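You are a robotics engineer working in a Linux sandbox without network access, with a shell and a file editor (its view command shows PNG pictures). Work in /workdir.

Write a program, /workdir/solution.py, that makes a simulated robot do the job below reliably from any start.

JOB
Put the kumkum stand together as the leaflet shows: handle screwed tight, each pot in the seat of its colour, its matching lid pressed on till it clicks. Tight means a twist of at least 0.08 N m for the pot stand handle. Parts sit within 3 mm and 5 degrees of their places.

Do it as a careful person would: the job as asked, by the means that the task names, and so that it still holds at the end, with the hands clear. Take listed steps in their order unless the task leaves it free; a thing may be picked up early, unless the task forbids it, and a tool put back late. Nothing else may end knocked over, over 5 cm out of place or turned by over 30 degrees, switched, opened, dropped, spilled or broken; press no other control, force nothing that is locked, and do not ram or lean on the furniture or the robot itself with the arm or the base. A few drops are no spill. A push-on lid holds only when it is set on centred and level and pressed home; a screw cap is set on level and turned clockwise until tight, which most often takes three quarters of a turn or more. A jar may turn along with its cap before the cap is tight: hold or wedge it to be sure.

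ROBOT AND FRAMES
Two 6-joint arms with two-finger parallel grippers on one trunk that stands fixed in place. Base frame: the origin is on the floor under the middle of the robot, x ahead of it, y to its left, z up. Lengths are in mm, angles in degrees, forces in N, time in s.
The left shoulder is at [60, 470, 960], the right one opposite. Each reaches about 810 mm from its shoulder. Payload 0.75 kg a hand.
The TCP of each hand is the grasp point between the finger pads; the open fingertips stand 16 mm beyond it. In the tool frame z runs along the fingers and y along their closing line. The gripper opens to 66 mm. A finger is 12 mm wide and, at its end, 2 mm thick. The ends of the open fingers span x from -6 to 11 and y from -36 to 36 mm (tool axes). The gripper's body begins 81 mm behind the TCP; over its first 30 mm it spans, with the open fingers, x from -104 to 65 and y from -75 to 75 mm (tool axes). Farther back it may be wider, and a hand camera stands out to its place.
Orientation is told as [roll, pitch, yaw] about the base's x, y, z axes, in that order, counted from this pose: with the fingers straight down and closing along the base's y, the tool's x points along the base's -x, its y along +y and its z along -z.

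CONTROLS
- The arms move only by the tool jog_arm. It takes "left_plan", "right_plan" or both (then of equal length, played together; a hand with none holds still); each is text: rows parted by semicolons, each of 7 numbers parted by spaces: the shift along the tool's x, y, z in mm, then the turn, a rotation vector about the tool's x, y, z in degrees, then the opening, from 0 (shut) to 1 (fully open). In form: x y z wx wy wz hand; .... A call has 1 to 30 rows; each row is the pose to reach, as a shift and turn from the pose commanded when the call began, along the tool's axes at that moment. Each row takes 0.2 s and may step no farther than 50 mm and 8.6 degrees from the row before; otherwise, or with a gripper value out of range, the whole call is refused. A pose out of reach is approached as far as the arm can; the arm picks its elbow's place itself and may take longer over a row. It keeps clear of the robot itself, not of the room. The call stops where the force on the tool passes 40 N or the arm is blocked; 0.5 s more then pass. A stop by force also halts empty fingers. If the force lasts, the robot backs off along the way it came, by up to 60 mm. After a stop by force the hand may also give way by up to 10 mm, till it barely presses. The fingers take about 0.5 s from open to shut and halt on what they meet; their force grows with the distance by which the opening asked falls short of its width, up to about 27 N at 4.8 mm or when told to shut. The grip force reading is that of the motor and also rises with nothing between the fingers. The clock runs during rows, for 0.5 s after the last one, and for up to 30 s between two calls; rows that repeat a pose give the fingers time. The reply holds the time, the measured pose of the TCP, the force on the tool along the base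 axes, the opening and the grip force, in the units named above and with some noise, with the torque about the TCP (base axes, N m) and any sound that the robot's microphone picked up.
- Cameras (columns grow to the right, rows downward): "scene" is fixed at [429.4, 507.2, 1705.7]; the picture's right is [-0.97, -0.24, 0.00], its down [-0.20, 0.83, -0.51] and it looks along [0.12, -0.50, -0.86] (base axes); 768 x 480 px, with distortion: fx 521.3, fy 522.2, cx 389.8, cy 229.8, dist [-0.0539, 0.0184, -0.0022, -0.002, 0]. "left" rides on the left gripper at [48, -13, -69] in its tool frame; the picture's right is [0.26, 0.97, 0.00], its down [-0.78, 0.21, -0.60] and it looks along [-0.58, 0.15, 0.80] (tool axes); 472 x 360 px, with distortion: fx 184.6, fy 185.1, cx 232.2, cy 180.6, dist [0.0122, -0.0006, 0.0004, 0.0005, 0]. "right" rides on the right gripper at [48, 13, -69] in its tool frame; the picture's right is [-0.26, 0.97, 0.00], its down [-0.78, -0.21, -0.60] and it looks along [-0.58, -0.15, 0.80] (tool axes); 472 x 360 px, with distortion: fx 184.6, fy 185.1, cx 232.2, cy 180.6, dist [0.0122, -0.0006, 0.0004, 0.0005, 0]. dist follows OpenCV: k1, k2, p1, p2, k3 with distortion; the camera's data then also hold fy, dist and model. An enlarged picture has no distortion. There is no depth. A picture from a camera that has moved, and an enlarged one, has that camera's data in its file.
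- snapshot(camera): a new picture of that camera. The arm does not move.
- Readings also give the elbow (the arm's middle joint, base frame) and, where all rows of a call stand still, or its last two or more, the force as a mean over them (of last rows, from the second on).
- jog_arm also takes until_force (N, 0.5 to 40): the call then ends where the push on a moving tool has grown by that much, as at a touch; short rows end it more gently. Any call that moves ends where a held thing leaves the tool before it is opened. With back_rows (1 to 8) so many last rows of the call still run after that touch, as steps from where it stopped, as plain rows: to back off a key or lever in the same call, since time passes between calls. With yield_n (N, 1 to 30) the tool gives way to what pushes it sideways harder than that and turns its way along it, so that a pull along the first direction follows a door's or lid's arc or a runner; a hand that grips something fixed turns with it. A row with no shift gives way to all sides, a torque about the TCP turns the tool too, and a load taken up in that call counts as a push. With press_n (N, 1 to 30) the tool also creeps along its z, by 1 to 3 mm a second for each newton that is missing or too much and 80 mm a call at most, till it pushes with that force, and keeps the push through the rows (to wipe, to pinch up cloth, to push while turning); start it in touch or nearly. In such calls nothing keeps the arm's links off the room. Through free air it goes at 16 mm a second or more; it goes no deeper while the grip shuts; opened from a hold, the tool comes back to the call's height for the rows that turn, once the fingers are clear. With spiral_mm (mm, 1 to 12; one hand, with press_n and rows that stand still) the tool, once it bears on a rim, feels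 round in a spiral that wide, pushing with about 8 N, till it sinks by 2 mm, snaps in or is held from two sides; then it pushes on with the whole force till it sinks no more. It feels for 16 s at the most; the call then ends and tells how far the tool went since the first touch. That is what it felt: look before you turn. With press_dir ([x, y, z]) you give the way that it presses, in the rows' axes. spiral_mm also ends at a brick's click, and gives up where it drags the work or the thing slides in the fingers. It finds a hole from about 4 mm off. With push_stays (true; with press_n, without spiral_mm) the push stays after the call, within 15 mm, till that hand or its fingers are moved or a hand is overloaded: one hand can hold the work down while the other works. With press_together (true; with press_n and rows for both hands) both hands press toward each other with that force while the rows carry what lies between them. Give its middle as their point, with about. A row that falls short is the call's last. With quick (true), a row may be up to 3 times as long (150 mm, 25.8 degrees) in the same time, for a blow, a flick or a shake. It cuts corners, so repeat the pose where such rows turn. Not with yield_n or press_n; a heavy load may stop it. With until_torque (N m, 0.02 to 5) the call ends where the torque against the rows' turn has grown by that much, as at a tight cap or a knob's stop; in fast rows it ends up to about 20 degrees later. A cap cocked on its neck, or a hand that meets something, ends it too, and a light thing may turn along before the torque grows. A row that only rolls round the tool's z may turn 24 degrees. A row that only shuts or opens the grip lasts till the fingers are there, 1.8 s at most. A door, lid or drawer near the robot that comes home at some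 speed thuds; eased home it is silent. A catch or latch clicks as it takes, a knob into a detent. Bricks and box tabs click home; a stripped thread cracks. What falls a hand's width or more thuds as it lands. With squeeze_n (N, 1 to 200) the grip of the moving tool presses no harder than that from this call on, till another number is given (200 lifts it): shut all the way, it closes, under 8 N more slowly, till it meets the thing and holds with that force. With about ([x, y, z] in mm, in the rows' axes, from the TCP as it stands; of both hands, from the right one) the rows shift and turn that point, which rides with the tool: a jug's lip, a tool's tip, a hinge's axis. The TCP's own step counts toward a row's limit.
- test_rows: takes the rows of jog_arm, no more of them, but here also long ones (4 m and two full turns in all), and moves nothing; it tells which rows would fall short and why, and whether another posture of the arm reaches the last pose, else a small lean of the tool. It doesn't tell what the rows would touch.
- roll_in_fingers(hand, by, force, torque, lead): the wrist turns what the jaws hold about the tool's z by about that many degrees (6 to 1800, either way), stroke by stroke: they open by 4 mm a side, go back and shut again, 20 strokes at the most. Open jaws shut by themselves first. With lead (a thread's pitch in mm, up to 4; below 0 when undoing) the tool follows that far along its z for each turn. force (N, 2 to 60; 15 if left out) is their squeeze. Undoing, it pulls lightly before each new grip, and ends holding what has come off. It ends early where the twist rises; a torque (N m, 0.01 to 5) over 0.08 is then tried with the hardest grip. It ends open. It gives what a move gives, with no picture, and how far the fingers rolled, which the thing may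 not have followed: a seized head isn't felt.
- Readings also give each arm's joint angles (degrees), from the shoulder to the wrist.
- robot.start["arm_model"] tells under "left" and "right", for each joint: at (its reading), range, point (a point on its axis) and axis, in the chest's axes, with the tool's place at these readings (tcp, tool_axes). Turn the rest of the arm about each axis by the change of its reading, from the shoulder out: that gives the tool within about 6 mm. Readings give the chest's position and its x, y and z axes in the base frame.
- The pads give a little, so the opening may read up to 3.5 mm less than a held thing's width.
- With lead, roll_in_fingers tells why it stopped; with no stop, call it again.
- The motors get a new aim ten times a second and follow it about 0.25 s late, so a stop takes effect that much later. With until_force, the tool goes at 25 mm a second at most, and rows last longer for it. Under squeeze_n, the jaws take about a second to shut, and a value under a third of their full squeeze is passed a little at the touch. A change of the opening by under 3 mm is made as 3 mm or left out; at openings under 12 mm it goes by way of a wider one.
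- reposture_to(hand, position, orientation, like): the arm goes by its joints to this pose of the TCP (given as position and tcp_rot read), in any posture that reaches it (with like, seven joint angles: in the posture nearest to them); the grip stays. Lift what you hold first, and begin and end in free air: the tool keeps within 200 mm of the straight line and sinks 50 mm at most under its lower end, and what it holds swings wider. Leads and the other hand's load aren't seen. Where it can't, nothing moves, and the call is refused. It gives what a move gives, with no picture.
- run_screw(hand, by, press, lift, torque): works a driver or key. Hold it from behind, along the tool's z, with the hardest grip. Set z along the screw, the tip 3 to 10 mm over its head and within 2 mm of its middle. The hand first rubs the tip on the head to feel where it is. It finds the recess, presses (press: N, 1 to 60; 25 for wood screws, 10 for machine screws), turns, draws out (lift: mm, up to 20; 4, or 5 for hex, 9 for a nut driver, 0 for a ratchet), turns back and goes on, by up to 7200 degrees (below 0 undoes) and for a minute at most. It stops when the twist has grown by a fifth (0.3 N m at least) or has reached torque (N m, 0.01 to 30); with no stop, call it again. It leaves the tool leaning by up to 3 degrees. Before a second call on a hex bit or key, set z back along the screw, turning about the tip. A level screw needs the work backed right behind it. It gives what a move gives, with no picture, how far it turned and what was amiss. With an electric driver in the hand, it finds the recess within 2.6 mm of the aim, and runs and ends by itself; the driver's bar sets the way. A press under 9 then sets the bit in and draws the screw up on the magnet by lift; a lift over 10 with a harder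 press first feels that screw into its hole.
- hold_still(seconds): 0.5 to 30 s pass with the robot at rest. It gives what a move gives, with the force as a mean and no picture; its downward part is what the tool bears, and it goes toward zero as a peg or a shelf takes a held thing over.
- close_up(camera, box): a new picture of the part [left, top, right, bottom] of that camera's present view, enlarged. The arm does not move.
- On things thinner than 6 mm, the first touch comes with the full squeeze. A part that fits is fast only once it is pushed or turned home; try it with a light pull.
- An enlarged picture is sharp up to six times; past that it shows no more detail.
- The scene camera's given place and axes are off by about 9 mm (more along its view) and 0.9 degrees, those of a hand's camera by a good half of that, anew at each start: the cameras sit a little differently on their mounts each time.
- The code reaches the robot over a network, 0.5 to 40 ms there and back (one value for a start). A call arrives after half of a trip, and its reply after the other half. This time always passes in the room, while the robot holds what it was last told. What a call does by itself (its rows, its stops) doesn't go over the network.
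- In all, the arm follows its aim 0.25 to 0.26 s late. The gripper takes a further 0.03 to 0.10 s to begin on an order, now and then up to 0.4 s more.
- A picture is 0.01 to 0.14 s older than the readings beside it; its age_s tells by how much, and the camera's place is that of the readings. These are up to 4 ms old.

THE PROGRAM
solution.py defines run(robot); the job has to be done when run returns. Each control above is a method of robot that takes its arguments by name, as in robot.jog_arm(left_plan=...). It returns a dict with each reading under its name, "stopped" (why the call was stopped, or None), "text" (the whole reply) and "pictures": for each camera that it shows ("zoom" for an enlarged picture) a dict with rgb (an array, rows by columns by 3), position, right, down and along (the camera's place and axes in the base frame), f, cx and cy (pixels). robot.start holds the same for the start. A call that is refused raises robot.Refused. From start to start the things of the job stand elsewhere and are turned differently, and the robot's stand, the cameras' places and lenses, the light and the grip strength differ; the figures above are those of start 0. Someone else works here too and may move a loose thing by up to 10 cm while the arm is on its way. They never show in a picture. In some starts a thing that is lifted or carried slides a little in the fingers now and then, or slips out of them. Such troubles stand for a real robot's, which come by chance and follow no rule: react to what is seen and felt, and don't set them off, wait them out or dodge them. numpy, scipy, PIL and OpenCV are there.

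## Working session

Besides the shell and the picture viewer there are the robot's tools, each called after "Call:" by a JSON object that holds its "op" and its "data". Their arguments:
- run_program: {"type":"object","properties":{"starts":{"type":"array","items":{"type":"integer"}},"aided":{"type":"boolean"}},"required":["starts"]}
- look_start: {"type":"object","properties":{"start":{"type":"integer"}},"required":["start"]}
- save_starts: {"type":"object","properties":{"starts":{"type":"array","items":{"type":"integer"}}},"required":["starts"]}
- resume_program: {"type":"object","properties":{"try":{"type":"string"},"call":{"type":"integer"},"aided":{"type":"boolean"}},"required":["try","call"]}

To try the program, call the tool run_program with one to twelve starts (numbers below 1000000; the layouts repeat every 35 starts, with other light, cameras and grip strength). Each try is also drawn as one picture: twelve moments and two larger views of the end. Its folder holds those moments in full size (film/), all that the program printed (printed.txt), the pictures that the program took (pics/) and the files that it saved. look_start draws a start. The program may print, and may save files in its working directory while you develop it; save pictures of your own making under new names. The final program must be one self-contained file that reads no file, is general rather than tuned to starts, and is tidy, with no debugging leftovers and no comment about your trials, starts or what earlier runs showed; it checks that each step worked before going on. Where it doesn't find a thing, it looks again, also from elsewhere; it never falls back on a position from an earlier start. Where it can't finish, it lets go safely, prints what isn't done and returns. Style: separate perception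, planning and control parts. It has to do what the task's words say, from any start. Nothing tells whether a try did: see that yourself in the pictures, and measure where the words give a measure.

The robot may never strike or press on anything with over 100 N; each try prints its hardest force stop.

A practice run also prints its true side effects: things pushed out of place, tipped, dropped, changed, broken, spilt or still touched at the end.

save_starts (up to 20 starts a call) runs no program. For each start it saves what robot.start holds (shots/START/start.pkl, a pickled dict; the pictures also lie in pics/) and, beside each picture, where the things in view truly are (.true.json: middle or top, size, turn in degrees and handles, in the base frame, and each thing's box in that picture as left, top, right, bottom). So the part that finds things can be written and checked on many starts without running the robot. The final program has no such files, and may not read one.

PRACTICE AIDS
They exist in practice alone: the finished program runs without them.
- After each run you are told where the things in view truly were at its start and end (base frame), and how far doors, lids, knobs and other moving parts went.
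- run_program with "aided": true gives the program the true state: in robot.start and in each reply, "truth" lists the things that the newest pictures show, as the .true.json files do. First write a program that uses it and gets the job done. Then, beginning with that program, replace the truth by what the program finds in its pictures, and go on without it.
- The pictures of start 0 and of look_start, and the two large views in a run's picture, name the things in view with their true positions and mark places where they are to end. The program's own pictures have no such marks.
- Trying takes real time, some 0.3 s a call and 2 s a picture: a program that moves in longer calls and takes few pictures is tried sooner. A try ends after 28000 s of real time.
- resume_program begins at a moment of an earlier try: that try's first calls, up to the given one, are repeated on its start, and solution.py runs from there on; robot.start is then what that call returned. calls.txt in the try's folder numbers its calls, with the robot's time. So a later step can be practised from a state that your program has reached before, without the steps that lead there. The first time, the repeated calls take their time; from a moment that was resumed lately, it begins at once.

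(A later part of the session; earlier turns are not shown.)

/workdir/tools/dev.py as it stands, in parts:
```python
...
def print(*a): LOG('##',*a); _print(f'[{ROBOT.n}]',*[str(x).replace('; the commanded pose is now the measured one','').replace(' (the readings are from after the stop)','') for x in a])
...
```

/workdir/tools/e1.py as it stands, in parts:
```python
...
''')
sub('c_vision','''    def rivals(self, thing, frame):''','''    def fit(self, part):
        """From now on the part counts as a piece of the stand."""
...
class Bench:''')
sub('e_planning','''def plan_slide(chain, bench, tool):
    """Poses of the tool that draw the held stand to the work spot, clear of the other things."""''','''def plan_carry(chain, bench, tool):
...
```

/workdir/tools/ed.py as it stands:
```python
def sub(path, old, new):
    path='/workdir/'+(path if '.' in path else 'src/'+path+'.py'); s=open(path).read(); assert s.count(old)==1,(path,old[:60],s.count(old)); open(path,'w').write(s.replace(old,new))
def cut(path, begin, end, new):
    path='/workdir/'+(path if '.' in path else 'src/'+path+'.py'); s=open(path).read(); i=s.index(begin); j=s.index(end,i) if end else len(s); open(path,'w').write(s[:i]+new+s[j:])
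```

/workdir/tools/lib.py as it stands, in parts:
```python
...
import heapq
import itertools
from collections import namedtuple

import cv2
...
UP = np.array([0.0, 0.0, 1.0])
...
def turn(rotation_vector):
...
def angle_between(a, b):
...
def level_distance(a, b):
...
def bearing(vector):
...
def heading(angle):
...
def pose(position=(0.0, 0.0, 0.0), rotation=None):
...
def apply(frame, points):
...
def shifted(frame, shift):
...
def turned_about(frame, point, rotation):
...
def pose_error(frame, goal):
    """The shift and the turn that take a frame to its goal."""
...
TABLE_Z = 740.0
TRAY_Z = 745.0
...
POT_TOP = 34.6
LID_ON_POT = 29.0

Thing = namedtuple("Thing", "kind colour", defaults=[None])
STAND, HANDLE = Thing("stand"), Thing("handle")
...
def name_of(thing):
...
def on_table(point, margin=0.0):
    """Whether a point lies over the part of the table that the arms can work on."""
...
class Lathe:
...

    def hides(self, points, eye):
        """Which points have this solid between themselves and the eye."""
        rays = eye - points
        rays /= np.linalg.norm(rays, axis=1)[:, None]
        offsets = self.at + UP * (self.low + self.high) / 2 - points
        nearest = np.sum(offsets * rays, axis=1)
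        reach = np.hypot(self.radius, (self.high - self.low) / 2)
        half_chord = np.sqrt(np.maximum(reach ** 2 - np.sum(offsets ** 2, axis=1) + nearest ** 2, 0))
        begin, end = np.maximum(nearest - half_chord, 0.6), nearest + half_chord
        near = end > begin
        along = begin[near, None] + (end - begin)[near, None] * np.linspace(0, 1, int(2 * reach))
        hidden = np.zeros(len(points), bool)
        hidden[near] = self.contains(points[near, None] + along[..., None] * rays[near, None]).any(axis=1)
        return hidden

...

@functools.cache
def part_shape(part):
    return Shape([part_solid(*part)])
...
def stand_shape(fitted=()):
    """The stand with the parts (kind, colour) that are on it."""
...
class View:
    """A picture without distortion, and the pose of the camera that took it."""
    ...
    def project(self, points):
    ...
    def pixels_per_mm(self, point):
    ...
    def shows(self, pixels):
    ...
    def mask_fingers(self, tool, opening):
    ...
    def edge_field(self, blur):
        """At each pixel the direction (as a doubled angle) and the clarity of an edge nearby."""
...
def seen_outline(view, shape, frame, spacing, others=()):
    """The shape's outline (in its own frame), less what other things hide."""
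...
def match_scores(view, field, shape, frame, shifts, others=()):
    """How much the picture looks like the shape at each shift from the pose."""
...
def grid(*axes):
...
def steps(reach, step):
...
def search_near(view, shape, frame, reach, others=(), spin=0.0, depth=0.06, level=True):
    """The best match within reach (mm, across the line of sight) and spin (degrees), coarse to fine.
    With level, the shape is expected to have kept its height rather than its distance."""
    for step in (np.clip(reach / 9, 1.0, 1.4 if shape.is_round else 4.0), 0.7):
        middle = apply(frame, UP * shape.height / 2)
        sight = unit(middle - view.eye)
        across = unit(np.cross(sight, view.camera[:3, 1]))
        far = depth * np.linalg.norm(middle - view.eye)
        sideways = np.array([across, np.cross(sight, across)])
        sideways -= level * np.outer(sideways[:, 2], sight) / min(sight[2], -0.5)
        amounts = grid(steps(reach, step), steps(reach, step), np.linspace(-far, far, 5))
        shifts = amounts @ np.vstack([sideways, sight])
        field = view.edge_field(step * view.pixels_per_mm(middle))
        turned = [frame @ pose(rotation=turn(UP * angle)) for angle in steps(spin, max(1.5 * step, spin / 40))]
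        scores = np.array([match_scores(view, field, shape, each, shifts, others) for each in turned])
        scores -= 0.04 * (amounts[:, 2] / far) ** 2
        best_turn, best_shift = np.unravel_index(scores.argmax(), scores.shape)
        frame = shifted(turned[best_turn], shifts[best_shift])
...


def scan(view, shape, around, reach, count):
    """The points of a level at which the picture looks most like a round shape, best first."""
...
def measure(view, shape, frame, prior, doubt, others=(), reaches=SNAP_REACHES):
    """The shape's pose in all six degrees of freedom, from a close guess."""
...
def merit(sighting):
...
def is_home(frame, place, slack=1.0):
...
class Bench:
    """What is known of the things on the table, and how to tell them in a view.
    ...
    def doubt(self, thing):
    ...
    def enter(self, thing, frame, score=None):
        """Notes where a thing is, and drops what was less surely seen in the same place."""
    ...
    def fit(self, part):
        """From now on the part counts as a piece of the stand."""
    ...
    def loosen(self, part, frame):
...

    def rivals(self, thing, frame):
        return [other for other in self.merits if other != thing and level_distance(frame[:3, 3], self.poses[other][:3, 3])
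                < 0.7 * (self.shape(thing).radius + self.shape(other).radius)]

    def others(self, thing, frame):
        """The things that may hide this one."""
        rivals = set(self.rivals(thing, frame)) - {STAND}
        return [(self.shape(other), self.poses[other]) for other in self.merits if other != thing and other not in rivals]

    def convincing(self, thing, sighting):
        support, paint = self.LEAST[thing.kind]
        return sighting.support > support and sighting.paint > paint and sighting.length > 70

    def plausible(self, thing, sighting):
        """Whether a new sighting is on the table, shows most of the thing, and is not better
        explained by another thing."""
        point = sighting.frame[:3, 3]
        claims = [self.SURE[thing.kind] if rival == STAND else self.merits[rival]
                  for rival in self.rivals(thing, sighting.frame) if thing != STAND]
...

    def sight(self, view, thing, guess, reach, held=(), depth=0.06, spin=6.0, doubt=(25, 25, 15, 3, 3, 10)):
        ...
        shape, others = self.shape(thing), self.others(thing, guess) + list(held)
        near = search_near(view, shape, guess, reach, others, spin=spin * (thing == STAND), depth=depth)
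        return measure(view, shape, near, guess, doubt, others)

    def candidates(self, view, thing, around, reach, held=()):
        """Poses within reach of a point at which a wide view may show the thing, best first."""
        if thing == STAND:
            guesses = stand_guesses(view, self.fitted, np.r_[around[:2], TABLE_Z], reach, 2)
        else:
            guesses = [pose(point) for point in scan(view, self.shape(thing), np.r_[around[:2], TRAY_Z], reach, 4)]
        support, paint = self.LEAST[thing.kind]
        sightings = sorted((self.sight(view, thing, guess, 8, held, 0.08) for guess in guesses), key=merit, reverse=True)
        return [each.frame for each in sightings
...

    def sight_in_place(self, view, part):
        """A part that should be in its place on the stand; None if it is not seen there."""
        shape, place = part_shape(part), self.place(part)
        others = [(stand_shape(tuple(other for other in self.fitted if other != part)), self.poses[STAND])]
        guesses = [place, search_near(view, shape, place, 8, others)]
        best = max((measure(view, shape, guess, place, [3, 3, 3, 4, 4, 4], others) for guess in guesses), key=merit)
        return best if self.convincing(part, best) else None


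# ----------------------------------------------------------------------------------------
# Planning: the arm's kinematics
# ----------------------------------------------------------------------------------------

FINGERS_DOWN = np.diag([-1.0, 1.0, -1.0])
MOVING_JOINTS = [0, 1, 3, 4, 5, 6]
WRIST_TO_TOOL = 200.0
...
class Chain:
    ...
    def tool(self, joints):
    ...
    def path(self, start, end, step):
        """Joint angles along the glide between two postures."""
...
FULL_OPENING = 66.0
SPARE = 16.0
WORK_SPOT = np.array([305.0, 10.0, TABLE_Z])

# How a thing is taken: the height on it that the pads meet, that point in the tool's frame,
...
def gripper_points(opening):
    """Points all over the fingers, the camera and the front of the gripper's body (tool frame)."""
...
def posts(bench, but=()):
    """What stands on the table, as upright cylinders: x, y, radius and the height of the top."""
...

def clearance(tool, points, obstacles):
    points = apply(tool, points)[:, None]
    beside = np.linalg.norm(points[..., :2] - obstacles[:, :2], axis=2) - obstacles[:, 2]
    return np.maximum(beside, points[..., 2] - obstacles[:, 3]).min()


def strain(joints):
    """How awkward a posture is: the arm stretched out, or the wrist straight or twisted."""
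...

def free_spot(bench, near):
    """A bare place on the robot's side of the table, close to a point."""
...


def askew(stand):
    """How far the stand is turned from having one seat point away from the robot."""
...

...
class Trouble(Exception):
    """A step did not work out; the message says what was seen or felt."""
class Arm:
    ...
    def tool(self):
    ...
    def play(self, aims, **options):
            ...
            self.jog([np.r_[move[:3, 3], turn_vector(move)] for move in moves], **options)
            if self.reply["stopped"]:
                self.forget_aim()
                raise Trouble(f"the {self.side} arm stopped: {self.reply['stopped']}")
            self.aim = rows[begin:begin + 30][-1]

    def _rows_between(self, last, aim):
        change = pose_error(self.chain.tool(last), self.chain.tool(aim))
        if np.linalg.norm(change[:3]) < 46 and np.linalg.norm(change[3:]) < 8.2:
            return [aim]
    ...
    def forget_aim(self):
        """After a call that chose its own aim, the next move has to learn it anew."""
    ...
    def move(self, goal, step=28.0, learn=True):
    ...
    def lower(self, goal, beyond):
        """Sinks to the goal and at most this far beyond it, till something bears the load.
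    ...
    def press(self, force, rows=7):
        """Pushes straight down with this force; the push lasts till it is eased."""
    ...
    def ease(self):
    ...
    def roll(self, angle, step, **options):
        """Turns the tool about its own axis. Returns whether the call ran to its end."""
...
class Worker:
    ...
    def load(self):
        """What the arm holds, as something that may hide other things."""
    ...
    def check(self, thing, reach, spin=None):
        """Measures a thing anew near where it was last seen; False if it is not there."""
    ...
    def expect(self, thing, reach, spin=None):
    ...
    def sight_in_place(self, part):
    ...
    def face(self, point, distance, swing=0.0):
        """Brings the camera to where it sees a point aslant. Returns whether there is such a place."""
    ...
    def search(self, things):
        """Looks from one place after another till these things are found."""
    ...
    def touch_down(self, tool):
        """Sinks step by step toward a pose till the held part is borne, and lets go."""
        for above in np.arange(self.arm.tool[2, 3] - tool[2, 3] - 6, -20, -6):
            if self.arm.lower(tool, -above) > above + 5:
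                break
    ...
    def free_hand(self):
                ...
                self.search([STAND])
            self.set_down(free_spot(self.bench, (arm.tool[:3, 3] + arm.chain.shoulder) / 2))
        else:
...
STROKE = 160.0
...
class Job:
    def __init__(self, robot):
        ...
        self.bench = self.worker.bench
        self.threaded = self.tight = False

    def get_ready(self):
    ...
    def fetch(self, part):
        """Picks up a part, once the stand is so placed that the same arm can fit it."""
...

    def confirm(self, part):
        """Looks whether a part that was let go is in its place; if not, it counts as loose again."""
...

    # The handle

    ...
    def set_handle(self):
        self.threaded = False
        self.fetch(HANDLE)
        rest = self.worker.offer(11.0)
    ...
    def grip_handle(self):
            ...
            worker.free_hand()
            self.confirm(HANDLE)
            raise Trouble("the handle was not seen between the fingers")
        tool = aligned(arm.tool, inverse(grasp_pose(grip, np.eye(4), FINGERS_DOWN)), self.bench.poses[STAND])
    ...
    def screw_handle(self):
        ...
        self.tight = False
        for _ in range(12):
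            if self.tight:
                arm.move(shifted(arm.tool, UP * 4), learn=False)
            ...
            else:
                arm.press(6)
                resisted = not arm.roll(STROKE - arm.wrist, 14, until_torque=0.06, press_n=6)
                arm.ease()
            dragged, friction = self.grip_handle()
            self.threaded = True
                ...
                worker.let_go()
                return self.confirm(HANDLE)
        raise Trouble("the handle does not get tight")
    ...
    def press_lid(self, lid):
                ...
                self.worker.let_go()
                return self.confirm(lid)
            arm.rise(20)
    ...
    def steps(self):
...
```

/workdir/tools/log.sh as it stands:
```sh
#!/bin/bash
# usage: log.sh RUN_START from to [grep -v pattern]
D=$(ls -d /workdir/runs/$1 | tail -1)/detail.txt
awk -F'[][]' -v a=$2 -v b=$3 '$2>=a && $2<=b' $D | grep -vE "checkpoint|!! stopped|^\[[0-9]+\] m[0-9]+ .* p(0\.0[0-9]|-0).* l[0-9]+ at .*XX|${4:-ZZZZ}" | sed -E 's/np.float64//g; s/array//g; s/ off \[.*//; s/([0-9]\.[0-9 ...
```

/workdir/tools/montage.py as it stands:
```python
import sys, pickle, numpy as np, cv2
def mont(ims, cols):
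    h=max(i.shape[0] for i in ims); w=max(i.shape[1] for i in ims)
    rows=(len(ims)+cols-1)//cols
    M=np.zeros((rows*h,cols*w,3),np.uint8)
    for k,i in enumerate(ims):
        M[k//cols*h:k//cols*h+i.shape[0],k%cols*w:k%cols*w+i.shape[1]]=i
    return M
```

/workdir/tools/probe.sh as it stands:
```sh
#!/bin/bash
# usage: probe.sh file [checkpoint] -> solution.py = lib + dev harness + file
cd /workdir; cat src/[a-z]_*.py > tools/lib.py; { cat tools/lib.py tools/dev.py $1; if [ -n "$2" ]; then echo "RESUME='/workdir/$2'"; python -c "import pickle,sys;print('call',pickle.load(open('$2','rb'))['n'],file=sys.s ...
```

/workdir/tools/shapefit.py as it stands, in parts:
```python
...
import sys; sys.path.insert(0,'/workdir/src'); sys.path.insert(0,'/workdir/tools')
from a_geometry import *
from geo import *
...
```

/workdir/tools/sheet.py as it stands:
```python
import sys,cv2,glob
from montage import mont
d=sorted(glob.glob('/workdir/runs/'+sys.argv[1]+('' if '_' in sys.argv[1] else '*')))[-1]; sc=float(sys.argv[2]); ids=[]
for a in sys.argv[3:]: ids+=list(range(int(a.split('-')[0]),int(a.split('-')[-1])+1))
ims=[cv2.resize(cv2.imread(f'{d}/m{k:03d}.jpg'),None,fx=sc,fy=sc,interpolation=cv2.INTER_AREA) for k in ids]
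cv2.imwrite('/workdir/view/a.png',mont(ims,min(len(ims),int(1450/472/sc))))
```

```bash
cd /workdir/tools && cat > e2.py <<'EOF'
from ed import *
E,F,G,C='e_planning','f_control','g_task','c_vision'
sub(E,'''WORK_SPOT = np.array([305.0, 10.0, TABLE_Z])
''','''WORK_SPOT = np.array([310.0, 10.0, TABLE_Z])
TRUNK_FRONT, TRUNK_TOP = 178.0, 850.0
''')
sub(E,'''def clearance(tool, points, obstacles):
    points = apply(tool, points)[:, None]
    beside = np.linalg.norm(points[..., :2] - obstacles[:, :2], axis=2) - obstacles[:, 2]
    return np.maximum(beside, points[..., 2] - obstacles[:, 3]).min()
''','''def clearance(tool, points, obstacles):
    """The least gap between these points of the tool and the obstacles, or the hand and the trunk."""
    points, hand = apply(tool, points)[:, None], apply(tool, gripper_points(FULL_OPENING))
    beside = np.linalg.norm(points[..., :2] - obstacles[:, :2], axis=2) - obstacles[:, 2]
    return min(np.maximum(beside, points[..., 2] - obstacles[:, 3]).min(),
               np.maximum(hand[:, 0] - TRUNK_FRONT, hand[:, 2] - TRUNK_TOP).min())
''')
cut(E,'def free_spot(bench, near):','def askew','''def free_spot(bench, shoulder, near):
    """A bare place on the robot's side of the table, close to a point and well within reach."""
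    obstacles = posts(bench)
    spots = grid([280, 310, 340], np.r_[-440:441:20], [TABLE_Z])
    gaps = (np.linalg.norm(spots[:, None, :2] - obstacles[:, :2], axis=2) - obstacles[:, 2]).min(axis=1)
    gaps = np.minimum(gaps, np.linalg.norm(spots - WORK_SPOT, axis=1) - stand_shape().radius)
    awkward = np.maximum(np.abs(np.linalg.norm((spots - shoulder)[:, :2], axis=1) - 420) - 70, 0)
    return spots[np.argmin(np.linalg.norm(spots - near, axis=1) + 20 * np.maximum(85 - gaps, 0) + 20 * awkward)]


''')
sub(G,'free_spot(self.bench, (arm.tool[:3, 3] + arm.chain.shoulder) / 2)','free_spot(self.bench, arm.chain.shoulder, arm.tool[:3, 3])')
sub(G,'''        for above in np.arange(self.arm.tool[2, 3] - tool[2, 3] - 6, -20, -6):
            if self.arm.lower(tool, -above) > above + 5:''','''        for above in np.arange(self.arm.tool[2, 3] - tool[2, 3] - 4, -20, -4):
            if self.arm.lower(tool, -above) > above + 4:''')
sub(F,'''            if self.reply["stopped"]:
                self.forget_aim()
                raise Trouble(f"the {self.side} arm stopped: {self.reply['stopped']}")
''','''            if self.reply["stopped"]:
                self.forget_aim()
                raise Trouble(f"the {self.side} arm stopped: {self.reply['stopped']}")
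            short = re.search(r"short by ([\\d.]+) mm", self.reply["text"])
            if short and float(short[1]) > 4:
                self.aim = self.read + self.lags[self.ways, range(6)]
                raise Trouble(f"the {self.side} arm fell short by {short[1]} mm")
''')
sub('a_geometry','import itertools\n','import itertools\nimport re\n')
sub(G,'''                arm.press(6)
                resisted = not arm.roll(STROKE - arm.wrist, 14, until_torque=0.06, press_n=6)
                arm.ease()
''','''                arm.move(shifted(arm.tool, -UP * (12 if strokes > 1 else 1)), learn=False)
                resisted = not arm.roll(STROKE - arm.wrist, 14, until_torque=0.06)
''')
sub(G,'        for _ in range(12):\n            if self.tight','        for strokes in range(14):\n            if self.tight')
EOF
python e2.py; cd ..; tools/probe.sh tools/none.py; python tools/smoke.py; python tools/t_plan.py; W=130 tools/log.sh 030_start5 60 200 "route|record|settle|grip [0-9]|m[0-9]+ |twist|grasp" | grep -A14 "screw_handle"
```

```text
unbound set()
3 Thing(kind='pot', colour='green') no placing 12 [242.  -5. 751.]
10 Thing(kind='pot', colour='yellow') no placing 12 [286. -42. 751.]
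15 Thing(kind='pot', colour='green') no placing 12 [248. -37. 751.]
17 Thing(kind='pot', colour='yellow') no placing 12 [266. -43. 751.]
25 Thing(kind='pot', colour='yellow') no placing 12 [250.  59. 751.]
26 Thing(kind='pot', colour='yellow') no placing 12 [322. -68. 751.]
27 Thing(kind='pot', colour='green') no placing 12 [325. -62. 751.]
33 Thing(kind='pot', colour='red') no placing 12 [319. -65. 751.]
34 Thing(kind='pot', colour='green') no placing 12 [257. -43. 751.]
{'stand': (16, 36, 35), 'handle': (12, 12, 35), 'pot': (12, 24, 105), 'lid': (12, 28, 105)}
[98] > screw_handle 
[98] > bring_stand 
[98] > take the stand
[121] grip_handle ((-0.00), (-0.00)) wrist -160
[135] grip_handle ((-0.39), (0.03)) wrist -160
[149] grip_handle ((-0.20), (0.05)) wrist -160
[163] grip_handle ((-0.01), (0.00)) wrist -160
[163] > tighten 
[164] press 9 [317.5 5.6 828. ] [-3.22, -5.81, 11.41]
[171] press 1 [317.2 6.1 827.9] [-5.19, -8.42, 4.19]
[171] > let_go 
[175] > confirm the handle
[181] > seat_pot the red pot
[181] > bring_stand 
[181] > park first jog ok
```

```bash
cd /workdir/tools && cat > e3.py <<'EOF'
from ed import *
E,F,G,C='e_planning','f_control','g_task','c_vision'
cut(C,'    def sight_in_place(self, view, part):',None,'''    def sight_in_place(self, view, part):
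        """A part that should be in its place on the stand, or else leans there; None if it is not seen."""
        shape, place = part_shape(part), self.place(part)
        others = [(stand_shape(tuple(other for other in self.fitted if other != part)), self.poses[STAND])]

        def best_of(guesses):
            return max((measure(view, shape, guess, prior, [3, 3, 3, 4, 4, 4], others) for guess, prior in guesses), key=merit)

        best = best_of([(place, place), (search_near(view, shape, place, 8, others), place)])
        if best.support < 0.6:
            leaning = [shifted(place, UP * 3) @ pose(rotation=turn(heading(angle) * lean))
                       for lean in (7, 13) for angle in range(0, 360, 30)]
            best = max(best, best_of(zip(leaning, leaning)), key=lambda each: merit(each) + 0.1 * (each is best))
        return best if best.support > self.LEAST[part.kind][0] and best.paint > 0.08 and best.length > 70 else None
''')
cut(G,'    def confirm(self, part):','    # The handle','''    def confirm(self, part, fast=False):
        """Looks whether a part that was let go is in its place. If not, it counts as loose again,
        unless it is known to be fast."""
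        bench, worker = self.bench, self.worker
        bench.fit(part)
        sightings = []
        for swing in [None] * (part != HANDLE) + [0.0, 35.0, -35.0]:
            if swing is not None:
                worker.face(bench.place(part)[:3, 3] + UP * 25, 190, swing)
            if not worker.check(STAND, 8):
                worker.expect(STAND, 20, spin=40)
            sightings += filter(None, [worker.sight_in_place(part)])
            if sightings and is_home(sightings[-1].frame, bench.place(part)):
                return
        if fast and any(is_home(each.frame, bench.place(part), 1.6) for each in sightings):
            return
        bench.loosen(part, max(sightings, key=merit).frame if sightings else bench.place(part))
        if not sightings:
            bench.doubt(part)
        raise Trouble(f"{name_of(part)} is not seen in its place")

''')
sub(G,'''            self.confirm(HANDLE)
            raise Trouble("the handle was''','''            self.confirm(HANDLE, fast=self.threaded)
            raise Trouble("the handle was''')
sub(G,'return self.confirm(HANDLE)','return self.confirm(HANDLE, fast=True)')
sub(G,'return self.confirm(lid)','return self.confirm(lid, fast=True)')
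sub(G,'''        self.threaded = False
        self.fetch(HANDLE)''','''        self.threaded = self.tight = False
        self.fetch(HANDLE)''')
EOF
python e3.py; cd ..; tools/probe.sh tools/none.py; python tools/smoke.py
```

```text
unbound set()first jog ok
```

Call:
{"op": "run_program", "data": {"starts": [3,11,12,14]}}

```text
start 3: the program ran to its end; ended at 1813 s after 1101 calls; force stops 0; side effects: none; picture: runs/040_start3/film.png
truly, at the start (base frame, mm): three-seat pot stand middle [539.0, 15.0, 754.0], turned -77.0 degrees; red powder pot middle [474.0, 276.0, 762.0], turned -73.0 degrees; yellow powder pot middle [548.0, 298.0, 762.0], turned -73.0 degrees; green powder pot middle [500.0, 190.0, 762.0], turned -73.0 degrees; pot stand handle middle [545.0, -244.0, 791.0], turned -93.0 degrees; red pot lid middle [467.0, -240.0, 763.0], turned -93.0 degrees; yellow pot lid middle [473.0, -150.0, 763.0], turned -93.0 degrees; green pot lid middle [551.0, -154.0, 763.0], turned -93.0 degrees; pot lid tray middle [508.0, -197.0, 748.0], turned -93.0 degrees; powder pot tray middle [523.0, 244.0, 746.0], turned -73.0 degrees
truly, at the end (base frame, mm): three-seat pot stand middle [326.0, 9.0, 754.0], turned -89.0 degrees; red powder pot middle [285.0, 55.0, 768.0], turned -143.0 degrees; yellow powder pot middle [562.0, 230.0, 768.0], turned 115.0 degrees; green powder pot middle [500.0, 190.0, 762.0], turned -73.0 degrees; pot stand handle middle [313.0, 9.0, 803.0], turned -57.0 degrees; red pot lid middle [473.0, -210.0, 763.0], turned -89.0 degrees; yellow pot lid middle [472.0, -150.0, 763.0], turned -94.0 degrees; powder pot tray middle [523.0, 244.0, 746.0], turned -73.0 degrees; pot lid tray middle [507.0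, -197.0, 748.0], turned -94.0 degrees
[53] Trouble: the handle is not seen where it was
[303] Trouble: the left arm stopped: stopped in row 13 (left hand): the held thing left the tool
[460] Trouble: the yellow pot could not be found
[616] Trouble: the yellow pot could not be found
[830] Trouble: the yellow pot could not be found
[968] Trouble: the yellow pot could not be found
[1094] Trouble: the yellow pot is out of reach
[1101] Not done: seat the yellow pot; seat the green pot; press on the green lid; press on the yellow lid; press on the red lid; draw the hands clear
[1101] real 1310

start 11: the program ran to its end; ended at 671 s after 429 calls; force stops 0; side effects: none; picture: runs/040_start11/film.png
truly, at the start (base frame, mm): three-seat pot stand middle [528.0, -17.0, 754.0], turned -86.0 degrees; red powder pot middle [481.0, 243.0, 762.0], turned -93.0 degrees; yellow powder pot middle [559.0, 238.0, 762.0], turned -93.0 degrees; green powder pot middle [476.0, 153.0, 762.0], turned -93.0 degrees; pot stand handle middle [579.0, -307.0, 791.0], turned -96.0 degrees; red pot lid middle [502.0, -299.0, 763.0], turned -96.0 degrees; yellow pot lid middle [511.0, -209.0, 763.0], turned -96.0 degrees; green pot lid middle [589.0, -218.0, 763.0], turned -96.0 degrees; pot lid tray middle [544.0, -258.0, 748.0], turned -96.0 degrees; powder pot tray middle [517.0, 195.0, 746.0], turned -93.0 degrees
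truly, at the end (base frame, mm): three-seat pot stand middle [328.0, 16.0, 754.0], turned -89.0 degrees; red powder pot middle [288.0, 61.0, 768.0], turned -153.0 degrees; yellow powder pot middle [290.0, -31.0, 768.0], turned -55.0 degrees; green powder pot middle [368.0, 17.0, 768.0], turned 143.0 degrees; pot stand handle middle [315.0, 16.0, 803.0], turned -44.0 degrees; red pot lid middle [288.0, 61.0, 797.0], turned -125.0 degrees; yellow pot lid middle [290.0, -31.0, 797.0], turned -79.0 degrees; green pot lid middle [368.0, 17.0, 797.0], turned 5.0 degrees; pot lid tray middle [543.0, -258.0, 748.0], turned -96.0 degrees; powder pot tray middle [517.0, 195.0, 746.0], turned -93.0 degrees
[429] The kumkum stand is put together.
[429] real 546

start 12: the program ran to its end; ended at 723 s after 460 calls; force stops 0; side effects: none; picture: runs/040_start12/film.png
truly, at the start (base frame, mm): three-seat pot stand middle [533.0, -70.0, 754.0], turned -113.0 degrees; red powder pot middle [476.0, 194.0, 762.0], turned -92.0 degrees; yellow powder pot middle [554.0, 191.0, 762.0], turned -92.0 degrees; green powder pot middle [473.0, 104.0, 762.0], turned -92.0 degrees; pot stand handle middle [558.0, -348.0, 791.0], turned -97.0 degrees; red pot lid middle [481.0, -339.0, 763.0], turned -97.0 degrees; yellow pot lid middle [491.0, -250.0, 763.0], turned -97.0 degrees; green pot lid middle [569.0, -259.0, 763.0], turned -97.0 degrees; powder pot tray middle [512.0, 147.0, 746.0], turned -92.0 degrees; pot lid tray middle [524.0, -299.0, 748.0], turned -97.0 degrees
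truly, at the end (base frame, mm): three-seat pot stand middle [304.0, 6.0, 754.0], turned 152.0 degrees; red powder pot middle [362.0, 20.0, 768.0], turned 153.0 degrees; yellow powder pot middle [282.0, 63.0, 768.0], turned -145.0 degrees; green powder pot middle [285.0, -29.0, 768.0], turned -38.0 degrees; pot stand handle middle [310.0, 18.0, 803.0], turned -147.0 degrees; red pot lid middle [362.0, 20.0, 797.0], turned -111.0 degrees; yellow pot lid middle [282.0, 63.0, 797.0], turned -138.0 degrees; green pot lid middle [285.0, -29.0, 797.0], turned -55.0 degrees; pot lid tray middle [521.0, -298.0, 748.0], turned -97.0 degrees; powder pot tray middle [512.0, 147.0, 746.0], turned -92.0 degrees
[460] The kumkum stand is put together.
[460] real 585

start 14: the program ran to its end; ended at 814 s after 519 calls; force stops 0; side effects: none; picture: runs/040_start14/film.png
truly, at the start (base frame, mm): three-seat pot stand middle [530.0, -14.0, 754.0], turned -106.0 degrees; red powder pot middle [487.0, 241.0, 762.0], turned -87.0 degrees; yellow powder pot middle [564.0, 245.0, 762.0], turned -87.0 degrees; green powder pot middle [491.0, 152.0, 762.0], turned -87.0 degrees; pot stand handle middle [564.0, -298.0, 791.0], turned -90.0 degrees; red pot lid middle [486.0, -298.0, 763.0], turned -90.0 degrees; yellow pot lid middle [486.0, -208.0, 763.0], turned -90.0 degrees; green pot lid middle [564.0, -208.0, 763.0], turned -90.0 degrees; pot lid tray middle [524.0, -253.0, 748.0], turned -90.0 degrees; powder pot tray middle [527.0, 198.0, 746.0], turned -87.0 degrees
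truly, at the end (base frame, mm): three-seat pot stand middle [310.0, 2.0, 754.0], turned 150.0 degrees; red powder pot middle [369.0, 14.0, 768.0], turned 152.0 degrees; yellow powder pot middle [289.0, 59.0, 768.0], turned -149.0 degrees; green powder pot middle [290.0, -33.0, 768.0], turned -25.0 degrees; pot stand handle middle [316.0, 13.0, 803.0], turned -138.0 degrees; red pot lid middle [369.0, 14.0, 797.0], turned -115.0 degrees; yellow pot lid middle [289.0, 59.0, 797.0], turned -18.0 degrees; pot lid tray middle [523.0, -254.0, 748.0], turned -91.0 degrees; powder pot tray middle [527.0, 198.0, 746.0], turned -87.0 degrees
[101] Trouble: the stand is not seen where it was
[114] Trouble: the stand is not seen where it was
[126] Trouble: the stand is not seen where it was
[519] The kumkum stand is put together.
[519] real 669
```

```bash
cd /workdir; ls runs/040_start3/film | tail -4; W=130 tools/log.sh 040_start3 284 312 "settle|record" | cut -c1-150 | head -24; W=130 tools/log.sh 040_start14 92 130 "settle|grasp|route|survey|park|grip " | cut -c1-150 | head -30
```

```text
08_1009s.png
09_1246s.png
10_1540s.png
11_1813s.png
[288] m123 stand s0.66 p0.76 l2022 at [311. 10. 740.8] d [3.5 -0.2 0.9 -0.5 -0.6 0.3]
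[289] m124 None r12 s0.80 p0.25 l302 at [310.6 10.9 757.7] d [-0.1 0.5 0.4 0.4 0.1 -0. ]
[289] m125 None r12 s0.80 p0.25 l302 at [310.6 10.9 757.7] d [-0.1 0.5 0.4 0.4 0.1 -0. ]
[289] > pick_up the yellow pot
[289] > take the yellow pot
[289] grasp (([545.7, 299.3, 773.3]), 12, ([19.3, 39.6, 88.4, 0. , 40.1, -0.1]))
[289] route [[282, 77, 876], [546, 299, 828]] 0.0s
[292] grip 65.7 0.1
[293] m126 yellow r23 s0.84 p0.91 l406 at [544.1 300.6 745. ] d [-1.8 1.4 -0.1 0.5 0.9 -0.9]
[293] grasp (([544.1, 300.5, 773.1]), 12, ([19.3, 39.3, 89. , 0. , 39.8, -0. ]))
[295] m127 yellow r23 s0.94 p0.90 l376 at [543.9 300.8 744.7] d [-0.2 0.2 -0.3 0. -0.1 0.1]
[296] grip 65.7 0.0
[299] grip 45.6 28.0
[301] m128 yellow r23 s0.97 p0.86 l282 at [6.1 0.1 27.4] d [-0.2 0.1 -0.1 0.2 -0.3 -0.2]
[301] > offer 
[301] route [[545, 302, 832], [241, 50, 832], [241, -30, 832], [286, -36, 832]] 0.2s
[303] ## Trouble: the left arm stopped: stopped in row 13 (left hand): the held thing left the tool; the commanded pose is now the
[303] > free_hand 
[305] grip 20.1 0.0
[307] grip 66.1 0.1
[307] > seat_pot the yellow pot
[307] > bring_stand 
[307] > search ['yellow pot']
[307] > survey ['yellow pot'] [450.3 207.9 745. ]
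[92] lower beyond 4.0 rest 3.8 err [-0.4 0.6 -3.8 0. -0.1 -0.3]
[92] > let_go 
[96] > screw_handle 
[96] > take the stand
[99] m91 stand s0.49 p0.81 l1594 at [307.6 12.8 739.8] d [-2.1 -0.3 -0.3 0.2 0.2 0.2]
[99] record the stand 0.90 [308. 12.6 739.8] -29
[101] m92 stand s0.45 p0.79 l1516 at [309. 13. 739.3] d [1. 0.4 -0.5 0.1 0.1 -0.3]
[101] ## Trouble: the stand is not seen where it was
[101] > free_hand 
[105] > search ['stand']
[109] m93 stand s0.45 p0.80 l1842 at [307.6 13.6 740.5] d [0.1 -0.3 0.5 0.4 -0.3 -1.7]
[109] m94 stand s0.45 p0.80 l1838 at [307.6 13.7 740.4] d [0.5 0.1 0.4 0.5 -0.3 -1.1]
[110] m95 stand s0.52 p0.82 l1846 at [307.7 13.8 740.1] d [0. 0.1 -0.3 -0.7 0.3 0.2]
[110] record the stand 0.93 [307.7 13.8 740.1] -29
[110] > screw_handle 
[110] > take the stand
[114] m96 stand s0.43 p0.81 l1616 at [308.3 13. 740.6] d [0.6 -0.8 0.4 -0.3 1.4 0.2]
[114] ## Trouble: the stand is not seen where it was
[114] > free_hand 
[118] > search ['stand']
[121] m97 stand s0.45 p0.80 l1844 at [307. 13.5 739.9] d [-0.7 0.2 -0.1 0.3 -0.1 1. ]
[121] m98 stand s0.45 p0.80 l1842 at [307. 13.5 739.9] d [0. 0.3 -0.1 0.3 -0.1 -0.7]
[122] m99 stand s0.51 p0.82 l1850 at [307.5 14. 740.1] d [0.5 0.5 0.2 -0.4 0. 0.1]
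[122] record the stand 0.92 [307.5 14. 740.1] -29
[122] > screw_handle 
[122] > take the stand
[126] m100 stand s0.43 p0.81 l1626 at [308.3 12.7 740.3] d [0.9 -1.3 0.3 -0.4 1.4 0.3]
[126] ## Trouble: the stand is not seen where it was
[126] > free_hand 
[130] > search ['stand']
```

View /workdir/runs/040_start3/film.png

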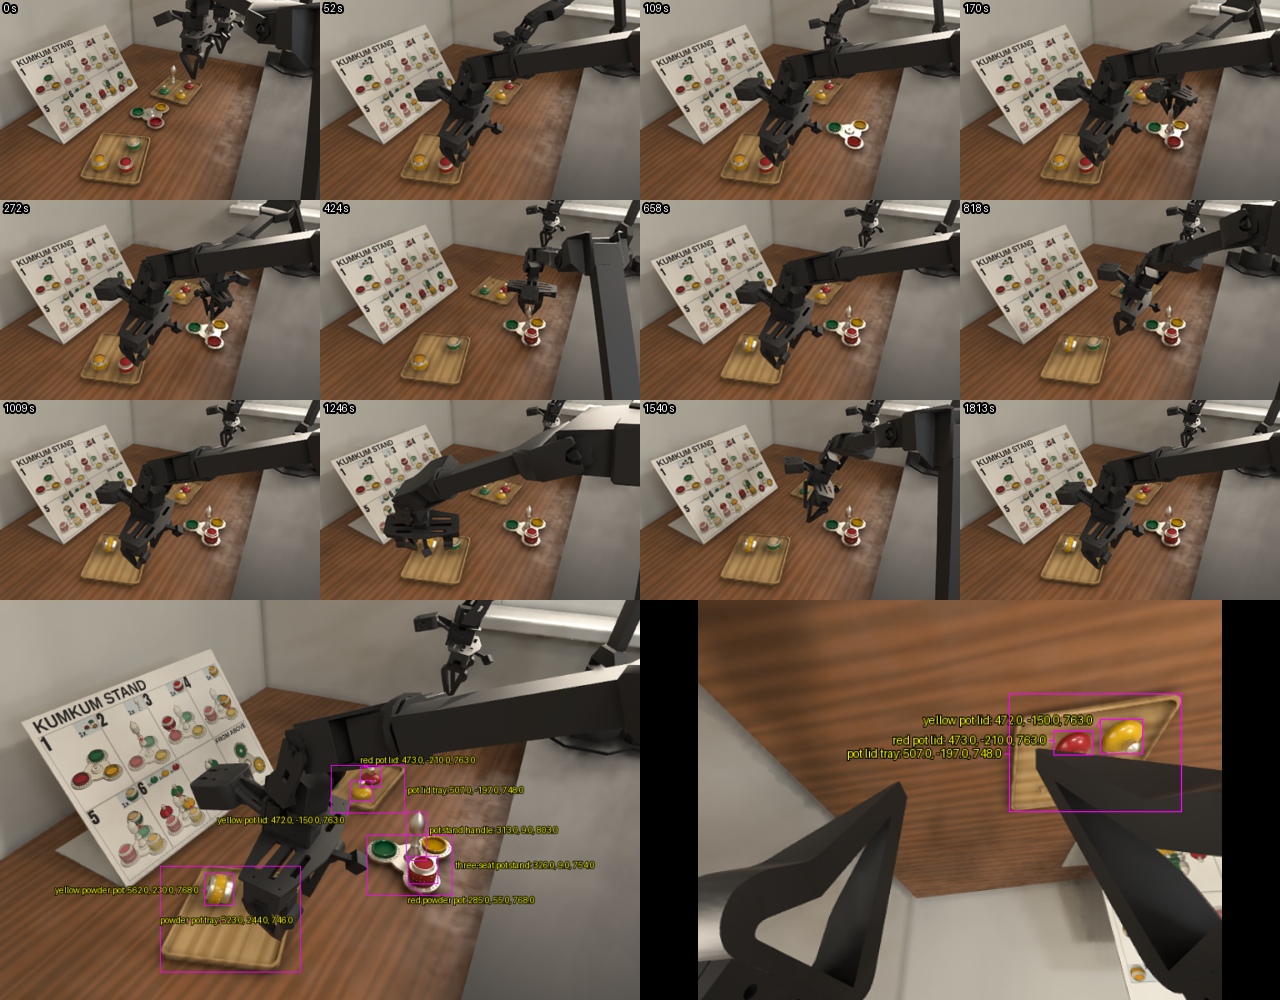

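```bash
cd /workdir && sed -n '/^def match_scores/,/^def search_near/p;/^def scan/,/^def stand_guesses/p;/^def merit/,/^def /p' src/c_vision.py | head -110; grep -n "^def \|^class " src/a_geometry.py | cut -d: -f2 | tr '\n' ' '; cd tools; python sheet.py 040_start14 0.7 91 92 95 96
```

```text
def match_scores(view, field, shape, frame, shifts, others=()):
    """How much the picture looks like the shape at each shift from the pose."""
    points, tangents = seen_outline(view, shape, frame, 2.5 if shape.is_round else 6.0, others)
    if len(points) < 12:
        return np.zeros(len(shifts))
    edges, _ = edge_scores(view, field, apply(frame, points), tangents @ frame[:3, :3].T, shifts)
    return edges + 0.6 * paint_scores(view, *seen_skin(view, shape, frame, others), shifts)


def grid(*axes):
    return np.stack(np.meshgrid(*axes, indexing="ij"), axis=-1).reshape(-1, len(axes))


def steps(reach, step):
    count = int(np.ceil(reach / step))
    return np.arange(-count, count + 1) * step


def search_near(view, shape, frame, reach, others=(), spin=0.0, depth=0.06, level=True):
def scan(view, shape, around, reach, count):
    """The points of a level at which the picture looks most like a round shape, best first."""
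    tile, step = 63.0, 3.0
    shifts = grid(steps(tile / 2, step), steps(tile / 2, step), [0.0])
    found = []
    for middle in around + grid(steps(reach - tile / 2, tile), steps(reach - tile / 2, tile), [0.0]):
        scale = view.pixels_per_mm(middle)
        if on_table(middle, tile / 2) and 0.3 < scale < 20 and view.shows(view.project(middle + shifts)).any():
            scores = match_scores(view, view.edge_field(step * scale), shape, pose(middle), shifts)
            found.append((scores.max(), middle + shifts[scores.argmax()]))
    points = []
    for _, point in sorted(found, key=lambda each: -each[0]):
        if all(np.linalg.norm(point - other) > 15 for other in points):
            points.append(point)
    return points[:count]


def stand_guesses(view, fitted, around, reach, count):
def merit(sighting):
    return sighting.support + 0.5 * sighting.paint


def locate_in_hand(view, shape, expected):
def unit(vector) def turn(rotation_vector) def turn_vector(matrix) def turn_between(a, b) def angle_between(a, b) def wrap(angle, period=360.0) def level_distance(a, b) def bearing(vector) def heading(angle) def pose(position=(0.0, 0.0, 0.0), rotation=None) def inverse(frame) def apply(frame, points) def shifted(frame, shift) def turned_about(frame, point, rotation) def pose_error(frame, goal) def nudged(frame, change) 
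```

View /workdir/view/a.png

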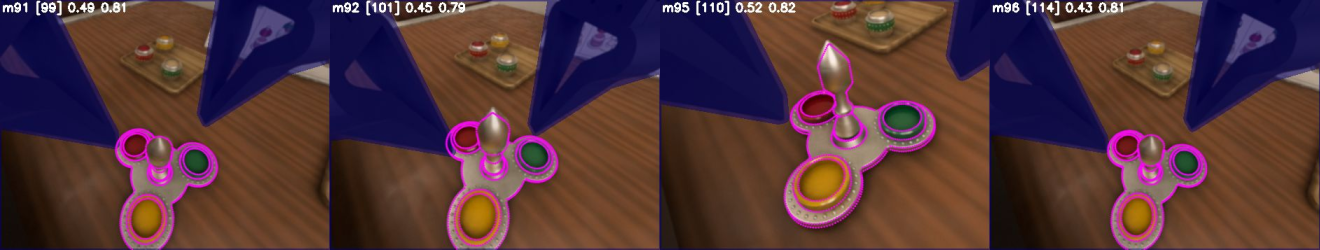

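```bash
cd /workdir/tools && cat > e4.py <<'EOF'
from ed import *
B,E,F,G,C='b_parts','e_planning','f_control','g_task','c_vision'
sub(B,'''@functools.cache
def seat_shape''','''def leaning(lean, toward):
    """Axes whose z leans by this much toward a bearing."""
    return turn(np.cross(UP, heading(toward)) * lean)


def has_fallen(frame):
    return angle_between(frame[:3, 2], UP) > 55


def resting(shape, point, axes):
    """The pose in which a round shape with these axes rests on a level, its middle over a point."""
    radii, heights = shape.solids[0].profile.T
    lowest = (heights * axes[2, 2] - radii * np.hypot(*axes[:2, 2])).min()
    return pose(point - axes[:, 2] * [1, 1, 0] * shape.height / 2 - UP * lowest, axes)


@functools.cache
def seat_shape''')
sub(B,'''LID_ON_POT = 29.0
''','''LID_ON_POT = 29.0
FALLEN_LEAN = {"handle": 90.0, "pot": 90.0, "lid": 122.0}
''')
sub(B,'''    def hides(self, points, eye):
        hidden = np.zeros(len(points), bool)
        for solid in self.solids:''','''    def middle(self, frame):
        return apply(frame, UP * self.height / 2)

    def hides(self, points, eye):
        hidden = np.zeros(len(points), bool)
        for solid in self.solids:''')
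sub(C,'''        middle = apply(frame, UP * shape.height / 2)
        sight =''','''        middle = shape.middle(frame)
        sight =''')
sub(C,'''        turned = [frame @ pose(rotation=turn(UP * angle)) for angle in steps(spin, max(1.5 * step, spin / 40))]''',
'''        axis = UP if shape.is_round else frame[:3, 2]
        turned = [turned_about(frame, middle, turn(axis * angle))
                  for angle in steps(spin, max((5 if shape.is_round else 1.5) * step, spin / 40))]''')
cut(C,'def scan(view, shape, around, reach, count):','def stand_guesses','''def scan(view, shape, around, reach, count, attitudes):
    """The poses on a level in which the picture looks most like a round shape, best first."""
    tile, step = 63.0, 3.0
    shifts = grid(steps(tile / 2, step), steps(tile / 2, step), [0.0])
    found = []
    for middle in around + grid(steps(reach - tile / 2, tile), steps(reach - tile / 2, tile), [0.0]):
        scale = view.pixels_per_mm(middle)
        if on_table(middle, tile / 2) and 0.3 < scale < 20 and view.shows(view.project(middle + shifts)).any():
            for frame in (resting(shape, middle, axes) for axes in attitudes):
                scores = match_scores(view, view.edge_field(step * scale), shape, frame, shifts)
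                found.append((scores.max(), shifted(frame, shifts[scores.argmax()])))
    frames = []
    for _, frame in sorted(found, key=lambda each: -each[0]):
        if all(np.linalg.norm(pose_error(frame, other) * [1, 1, 1, 0.5, 0.5, 0.5]) > 15 for other in frames):
            frames.append(frame)
        if len(frames) == count:
            break
    return frames


''')
sub(C,'''    def candidates(self, view, thing, around, reach, held=()):
        """Poses within reach of a point at which a wide view may show the thing, best first."""
''','''    def candidates(self, view, thing, around, reach, held=(), fallen=False):
        """Poses within reach of a point at which a wide view may show the thing, best first."""
''')
sub(C,'''        else:
            guesses = [pose(point) for point in scan(view, self.shape(thing), np.r_[around[:2], TRAY_Z], reach, 4)]
''','''        else:
            step = 10 if thing == HANDLE else 20
            attitudes = [leaning(FALLEN_LEAN[thing.kind], toward) for toward in range(0, 360, step)] if fallen else [np.eye(3)]
            guesses = scan(view, self.shape(thing), np.r_[around[:2], TRAY_Z], reach, 8 if fallen else 4, attitudes)
''')
sub(C,'spin=spin * (thing == STAND), depth','spin=spin * (thing == STAND or has_fallen(guess)), depth')
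sub(C,'''        support, paint = self.LEAST[thing.kind]
        return sighting.support > support and sighting.paint > paint and sighting.length > 70
''','''        support, paint = self.LEAST[thing.kind]
        support -= 0.2 * max(sighting.paint - 0.35, 0)
        return sighting.support > support and sighting.paint > paint and sighting.length > 70
''')
sub(C,'''        point = sighting.frame[:3, 3]
        claims''','''        point = self.shape(thing).middle(sighting.frame)
        point[2] = sighting.frame[2, 3] - 15 * has_fallen(sighting.frame)
        claims''')
sub(C,'''            leaning = [shifted(place, UP * 3) @ pose(rotation=turn(heading(angle) * lean))
                       for lean in (7, 13) for angle in range(0, 360, 30)]
            best = max(best, best_of(zip(leaning, leaning)), key''','''            cocked = [place @ pose(UP * 3, leaning(lean, toward)) for lean in (7, 13) for toward in range(0, 360, 30)]
            best = max(best, best_of(zip(cocked, cocked)), key''')
cut(C,'    def rivals(self, thing, frame):','    def others(','''    def rivals(self, thing, frame):
        """The known things that are where this one would be."""
        shape = self.shape(thing)
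        return [other for other in self.merits if other != thing
                and level_distance(shape.middle(frame), self.shape(other).middle(self.poses[other]))
                < 0.7 * (shape.radius + self.shape(other).radius)]

''')
EOF
python e4.py; cd ..; tools/probe.sh tools/none.py; cat > tools/t_fall.py <<'EOF'
import pickle,sys,time
sys.path.insert(0,'/workdir/tools')
from lib import *
np.set_printoptions(suppress=True,precision=0)
run,kind,colour,a,b_,every=sys.argv[1:7]; th=Thing(kind,None if colour=='-' else colour)
V=[v for v in pickle.load(open(f'/workdir/runs/{run}/views.pkl','rb')) if int(a)<=v['n']<=int(b_)][::int(every)]
for v in V:
    view=View(v['pic'],v['tool']@v['mount']); view.mask_fingers(v['tool'],v['width']); b=Bench(); b.fitted=tuple(Thing(*f) for f in v['fitted'])
    for k,f in v['poses'].items():
        if Thing(*k)!=th: b.enter(Thing(*k),f)
    ray=view.camera[:3,2]; point=view.eye+ray*(TRAY_Z-view.eye[2])/ray[2]; t=time.time()
    out=[]
    for fallen in(False,True):
      for f in b.candidates(view,th,point,190,fallen=fallen):
        s=b.sight(view,th,f,4); out.append(f'{b.shape(th).middle(s.frame)} L{angle_between(s.frame[:3,2],UP):.0f} az{bearing(s.frame[:3,2]):.0f} s{s.support:.2f} p{s.paint:.2f}')
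    print(v['n'],point[:2],f'{time.time()-t:.0f}s',' | '.join(out))
EOF
python tools/t_fall.py 040_start3 pot yellow 307 345 1 | cut -c1-220
```

```text
310 [582. 190.] 17s [571. 232. 759.] L10 az-179 s0.45 p0.47 | [549. 232. 767.] L85 az20 s0.44 p0.74 | [551. 232. 766.] L85 az28 s0.44 p0.72
311 [581. 191.] 11s [555. 231. 765.] L87 az14 s0.29 p0.67 | [572. 232. 759.] L93 az-35 s0.39 p0.34
312 [581. 191.] 10s [557. 230. 763.] L87 az15 s0.33 p0.69 | [573. 229. 761.] L91 az133 s0.32 p0.35
315 [581. 268.] 17s [583. 236. 748.] L5 az71 s0.52 p0.42 | [541. 229. 770.] L81 az19 s0.71 p0.54 | [541. 229. 770.] L81 az20 s0.69 p0.56
316 [581. 268.] 11s [555. 235. 764.] L1 az109 s0.33 p0.40 | [567. 236. 758.] L98 az50 s0.34 p0.43 | [566. 236. 758.] L82 az28 s0.39 p0.59
317 [581. 268.] 11s [555. 235. 764.] L1 az59 s0.33 p0.39 | [566. 236. 758.] L81 az29 s0.39 p0.59 | [567. 235. 758.] L97 az50 s0.35 p0.44
320 [654. 209.] 15s [574. 229. 754.] L11 az-169 s0.47 p0.47 | [564. 227. 754.] L91 az10 s0.45 p0.68 | [580. 219. 742.] L86 az27 s0.39 p0.76
321 [654. 209.] 11s [555. 230. 764.] L90 az19 s0.29 p0.70 | [568. 227. 750.] L90 az1 s0.38 p0.64
326 [ 652. -233.] 15s 
329 [643.  40.] 15s [576. 228. 770.] L7 az-49 s0.52 p0.45 | [589. 244. 761.] L92 az-148 s0.47 p0.38 | [589. 244. 761.] L92 az-149 s0.49 p0.35
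330 [645.  42.] 8s [580. 224. 772.] L93 az-159 s0.41 p0.32 | [578. 222. 772.] L94 az-134 s0.42 p0.20
333 [ 450. -100.] 20s [ 429. -184.  770.] L2 az-39 s0.37 p0.35 | [ 443. -173.  755.] L89 az14 s0.34 p0.65 | [ 520. -138.  730.] L93 az-136 s0.54 p0.10
334 [ 451. -100.] 9s 
340 [454.  93.] 17s [ 458. -129.  748.] L4 az85 s0.54 p0.20 | [426. -81. 767.] L97 az-34 s0.37 p0.38
341 [453.  94.] 8s 
344 [726. 353.] 10s 
```

```bash
cd /workdir && python - <<'EOF'
s=open('tools/t_fall.py').read()
s=s.replace("    out=[]\n","    out=[]; best=None\n").replace("    print(v['n']","""        if fallen and (best is None or merit(s)>merit(best)): best=s
    if best:
        im=view.rgb[:,:,::-1].copy(); sh=b.shape(th); P,_=seen_outline(view,sh,best.frame,2.); c=view.project(sh.middle(best.frame)[None])[0]; r=view.pixels_per_mm(sh.middle(best.frame))*(sh.height/2+25); k=150/r
        im=cv2.warpAffine(im,np.array([[k,0,150-k*c[0]],[0,k,150-k*c[1]]]),(300,300),flags=cv2.INTER_CUBIC)
        for u in (view.project(apply(best.frame,P))-c)*k+150: cv2.circle(im,(int(u[0]),int(u[1])),1,(255,0,255),-1)
        IM.append(im[::-1,::-1]); cv2.imwrite('/workdir/view/a.png',np.hstack(IM[:5]))
    print(v['n']""").replace("for v in V:","IM=[]\nfor v in V:").replace("(False,True)","(True,)")
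open('tools/t_fall.py','w').write(s)
EOF
python tools/t_fall.py 040_start3 pot yellow 310 320 1 >/dev/null
```

```text
(no output)
```

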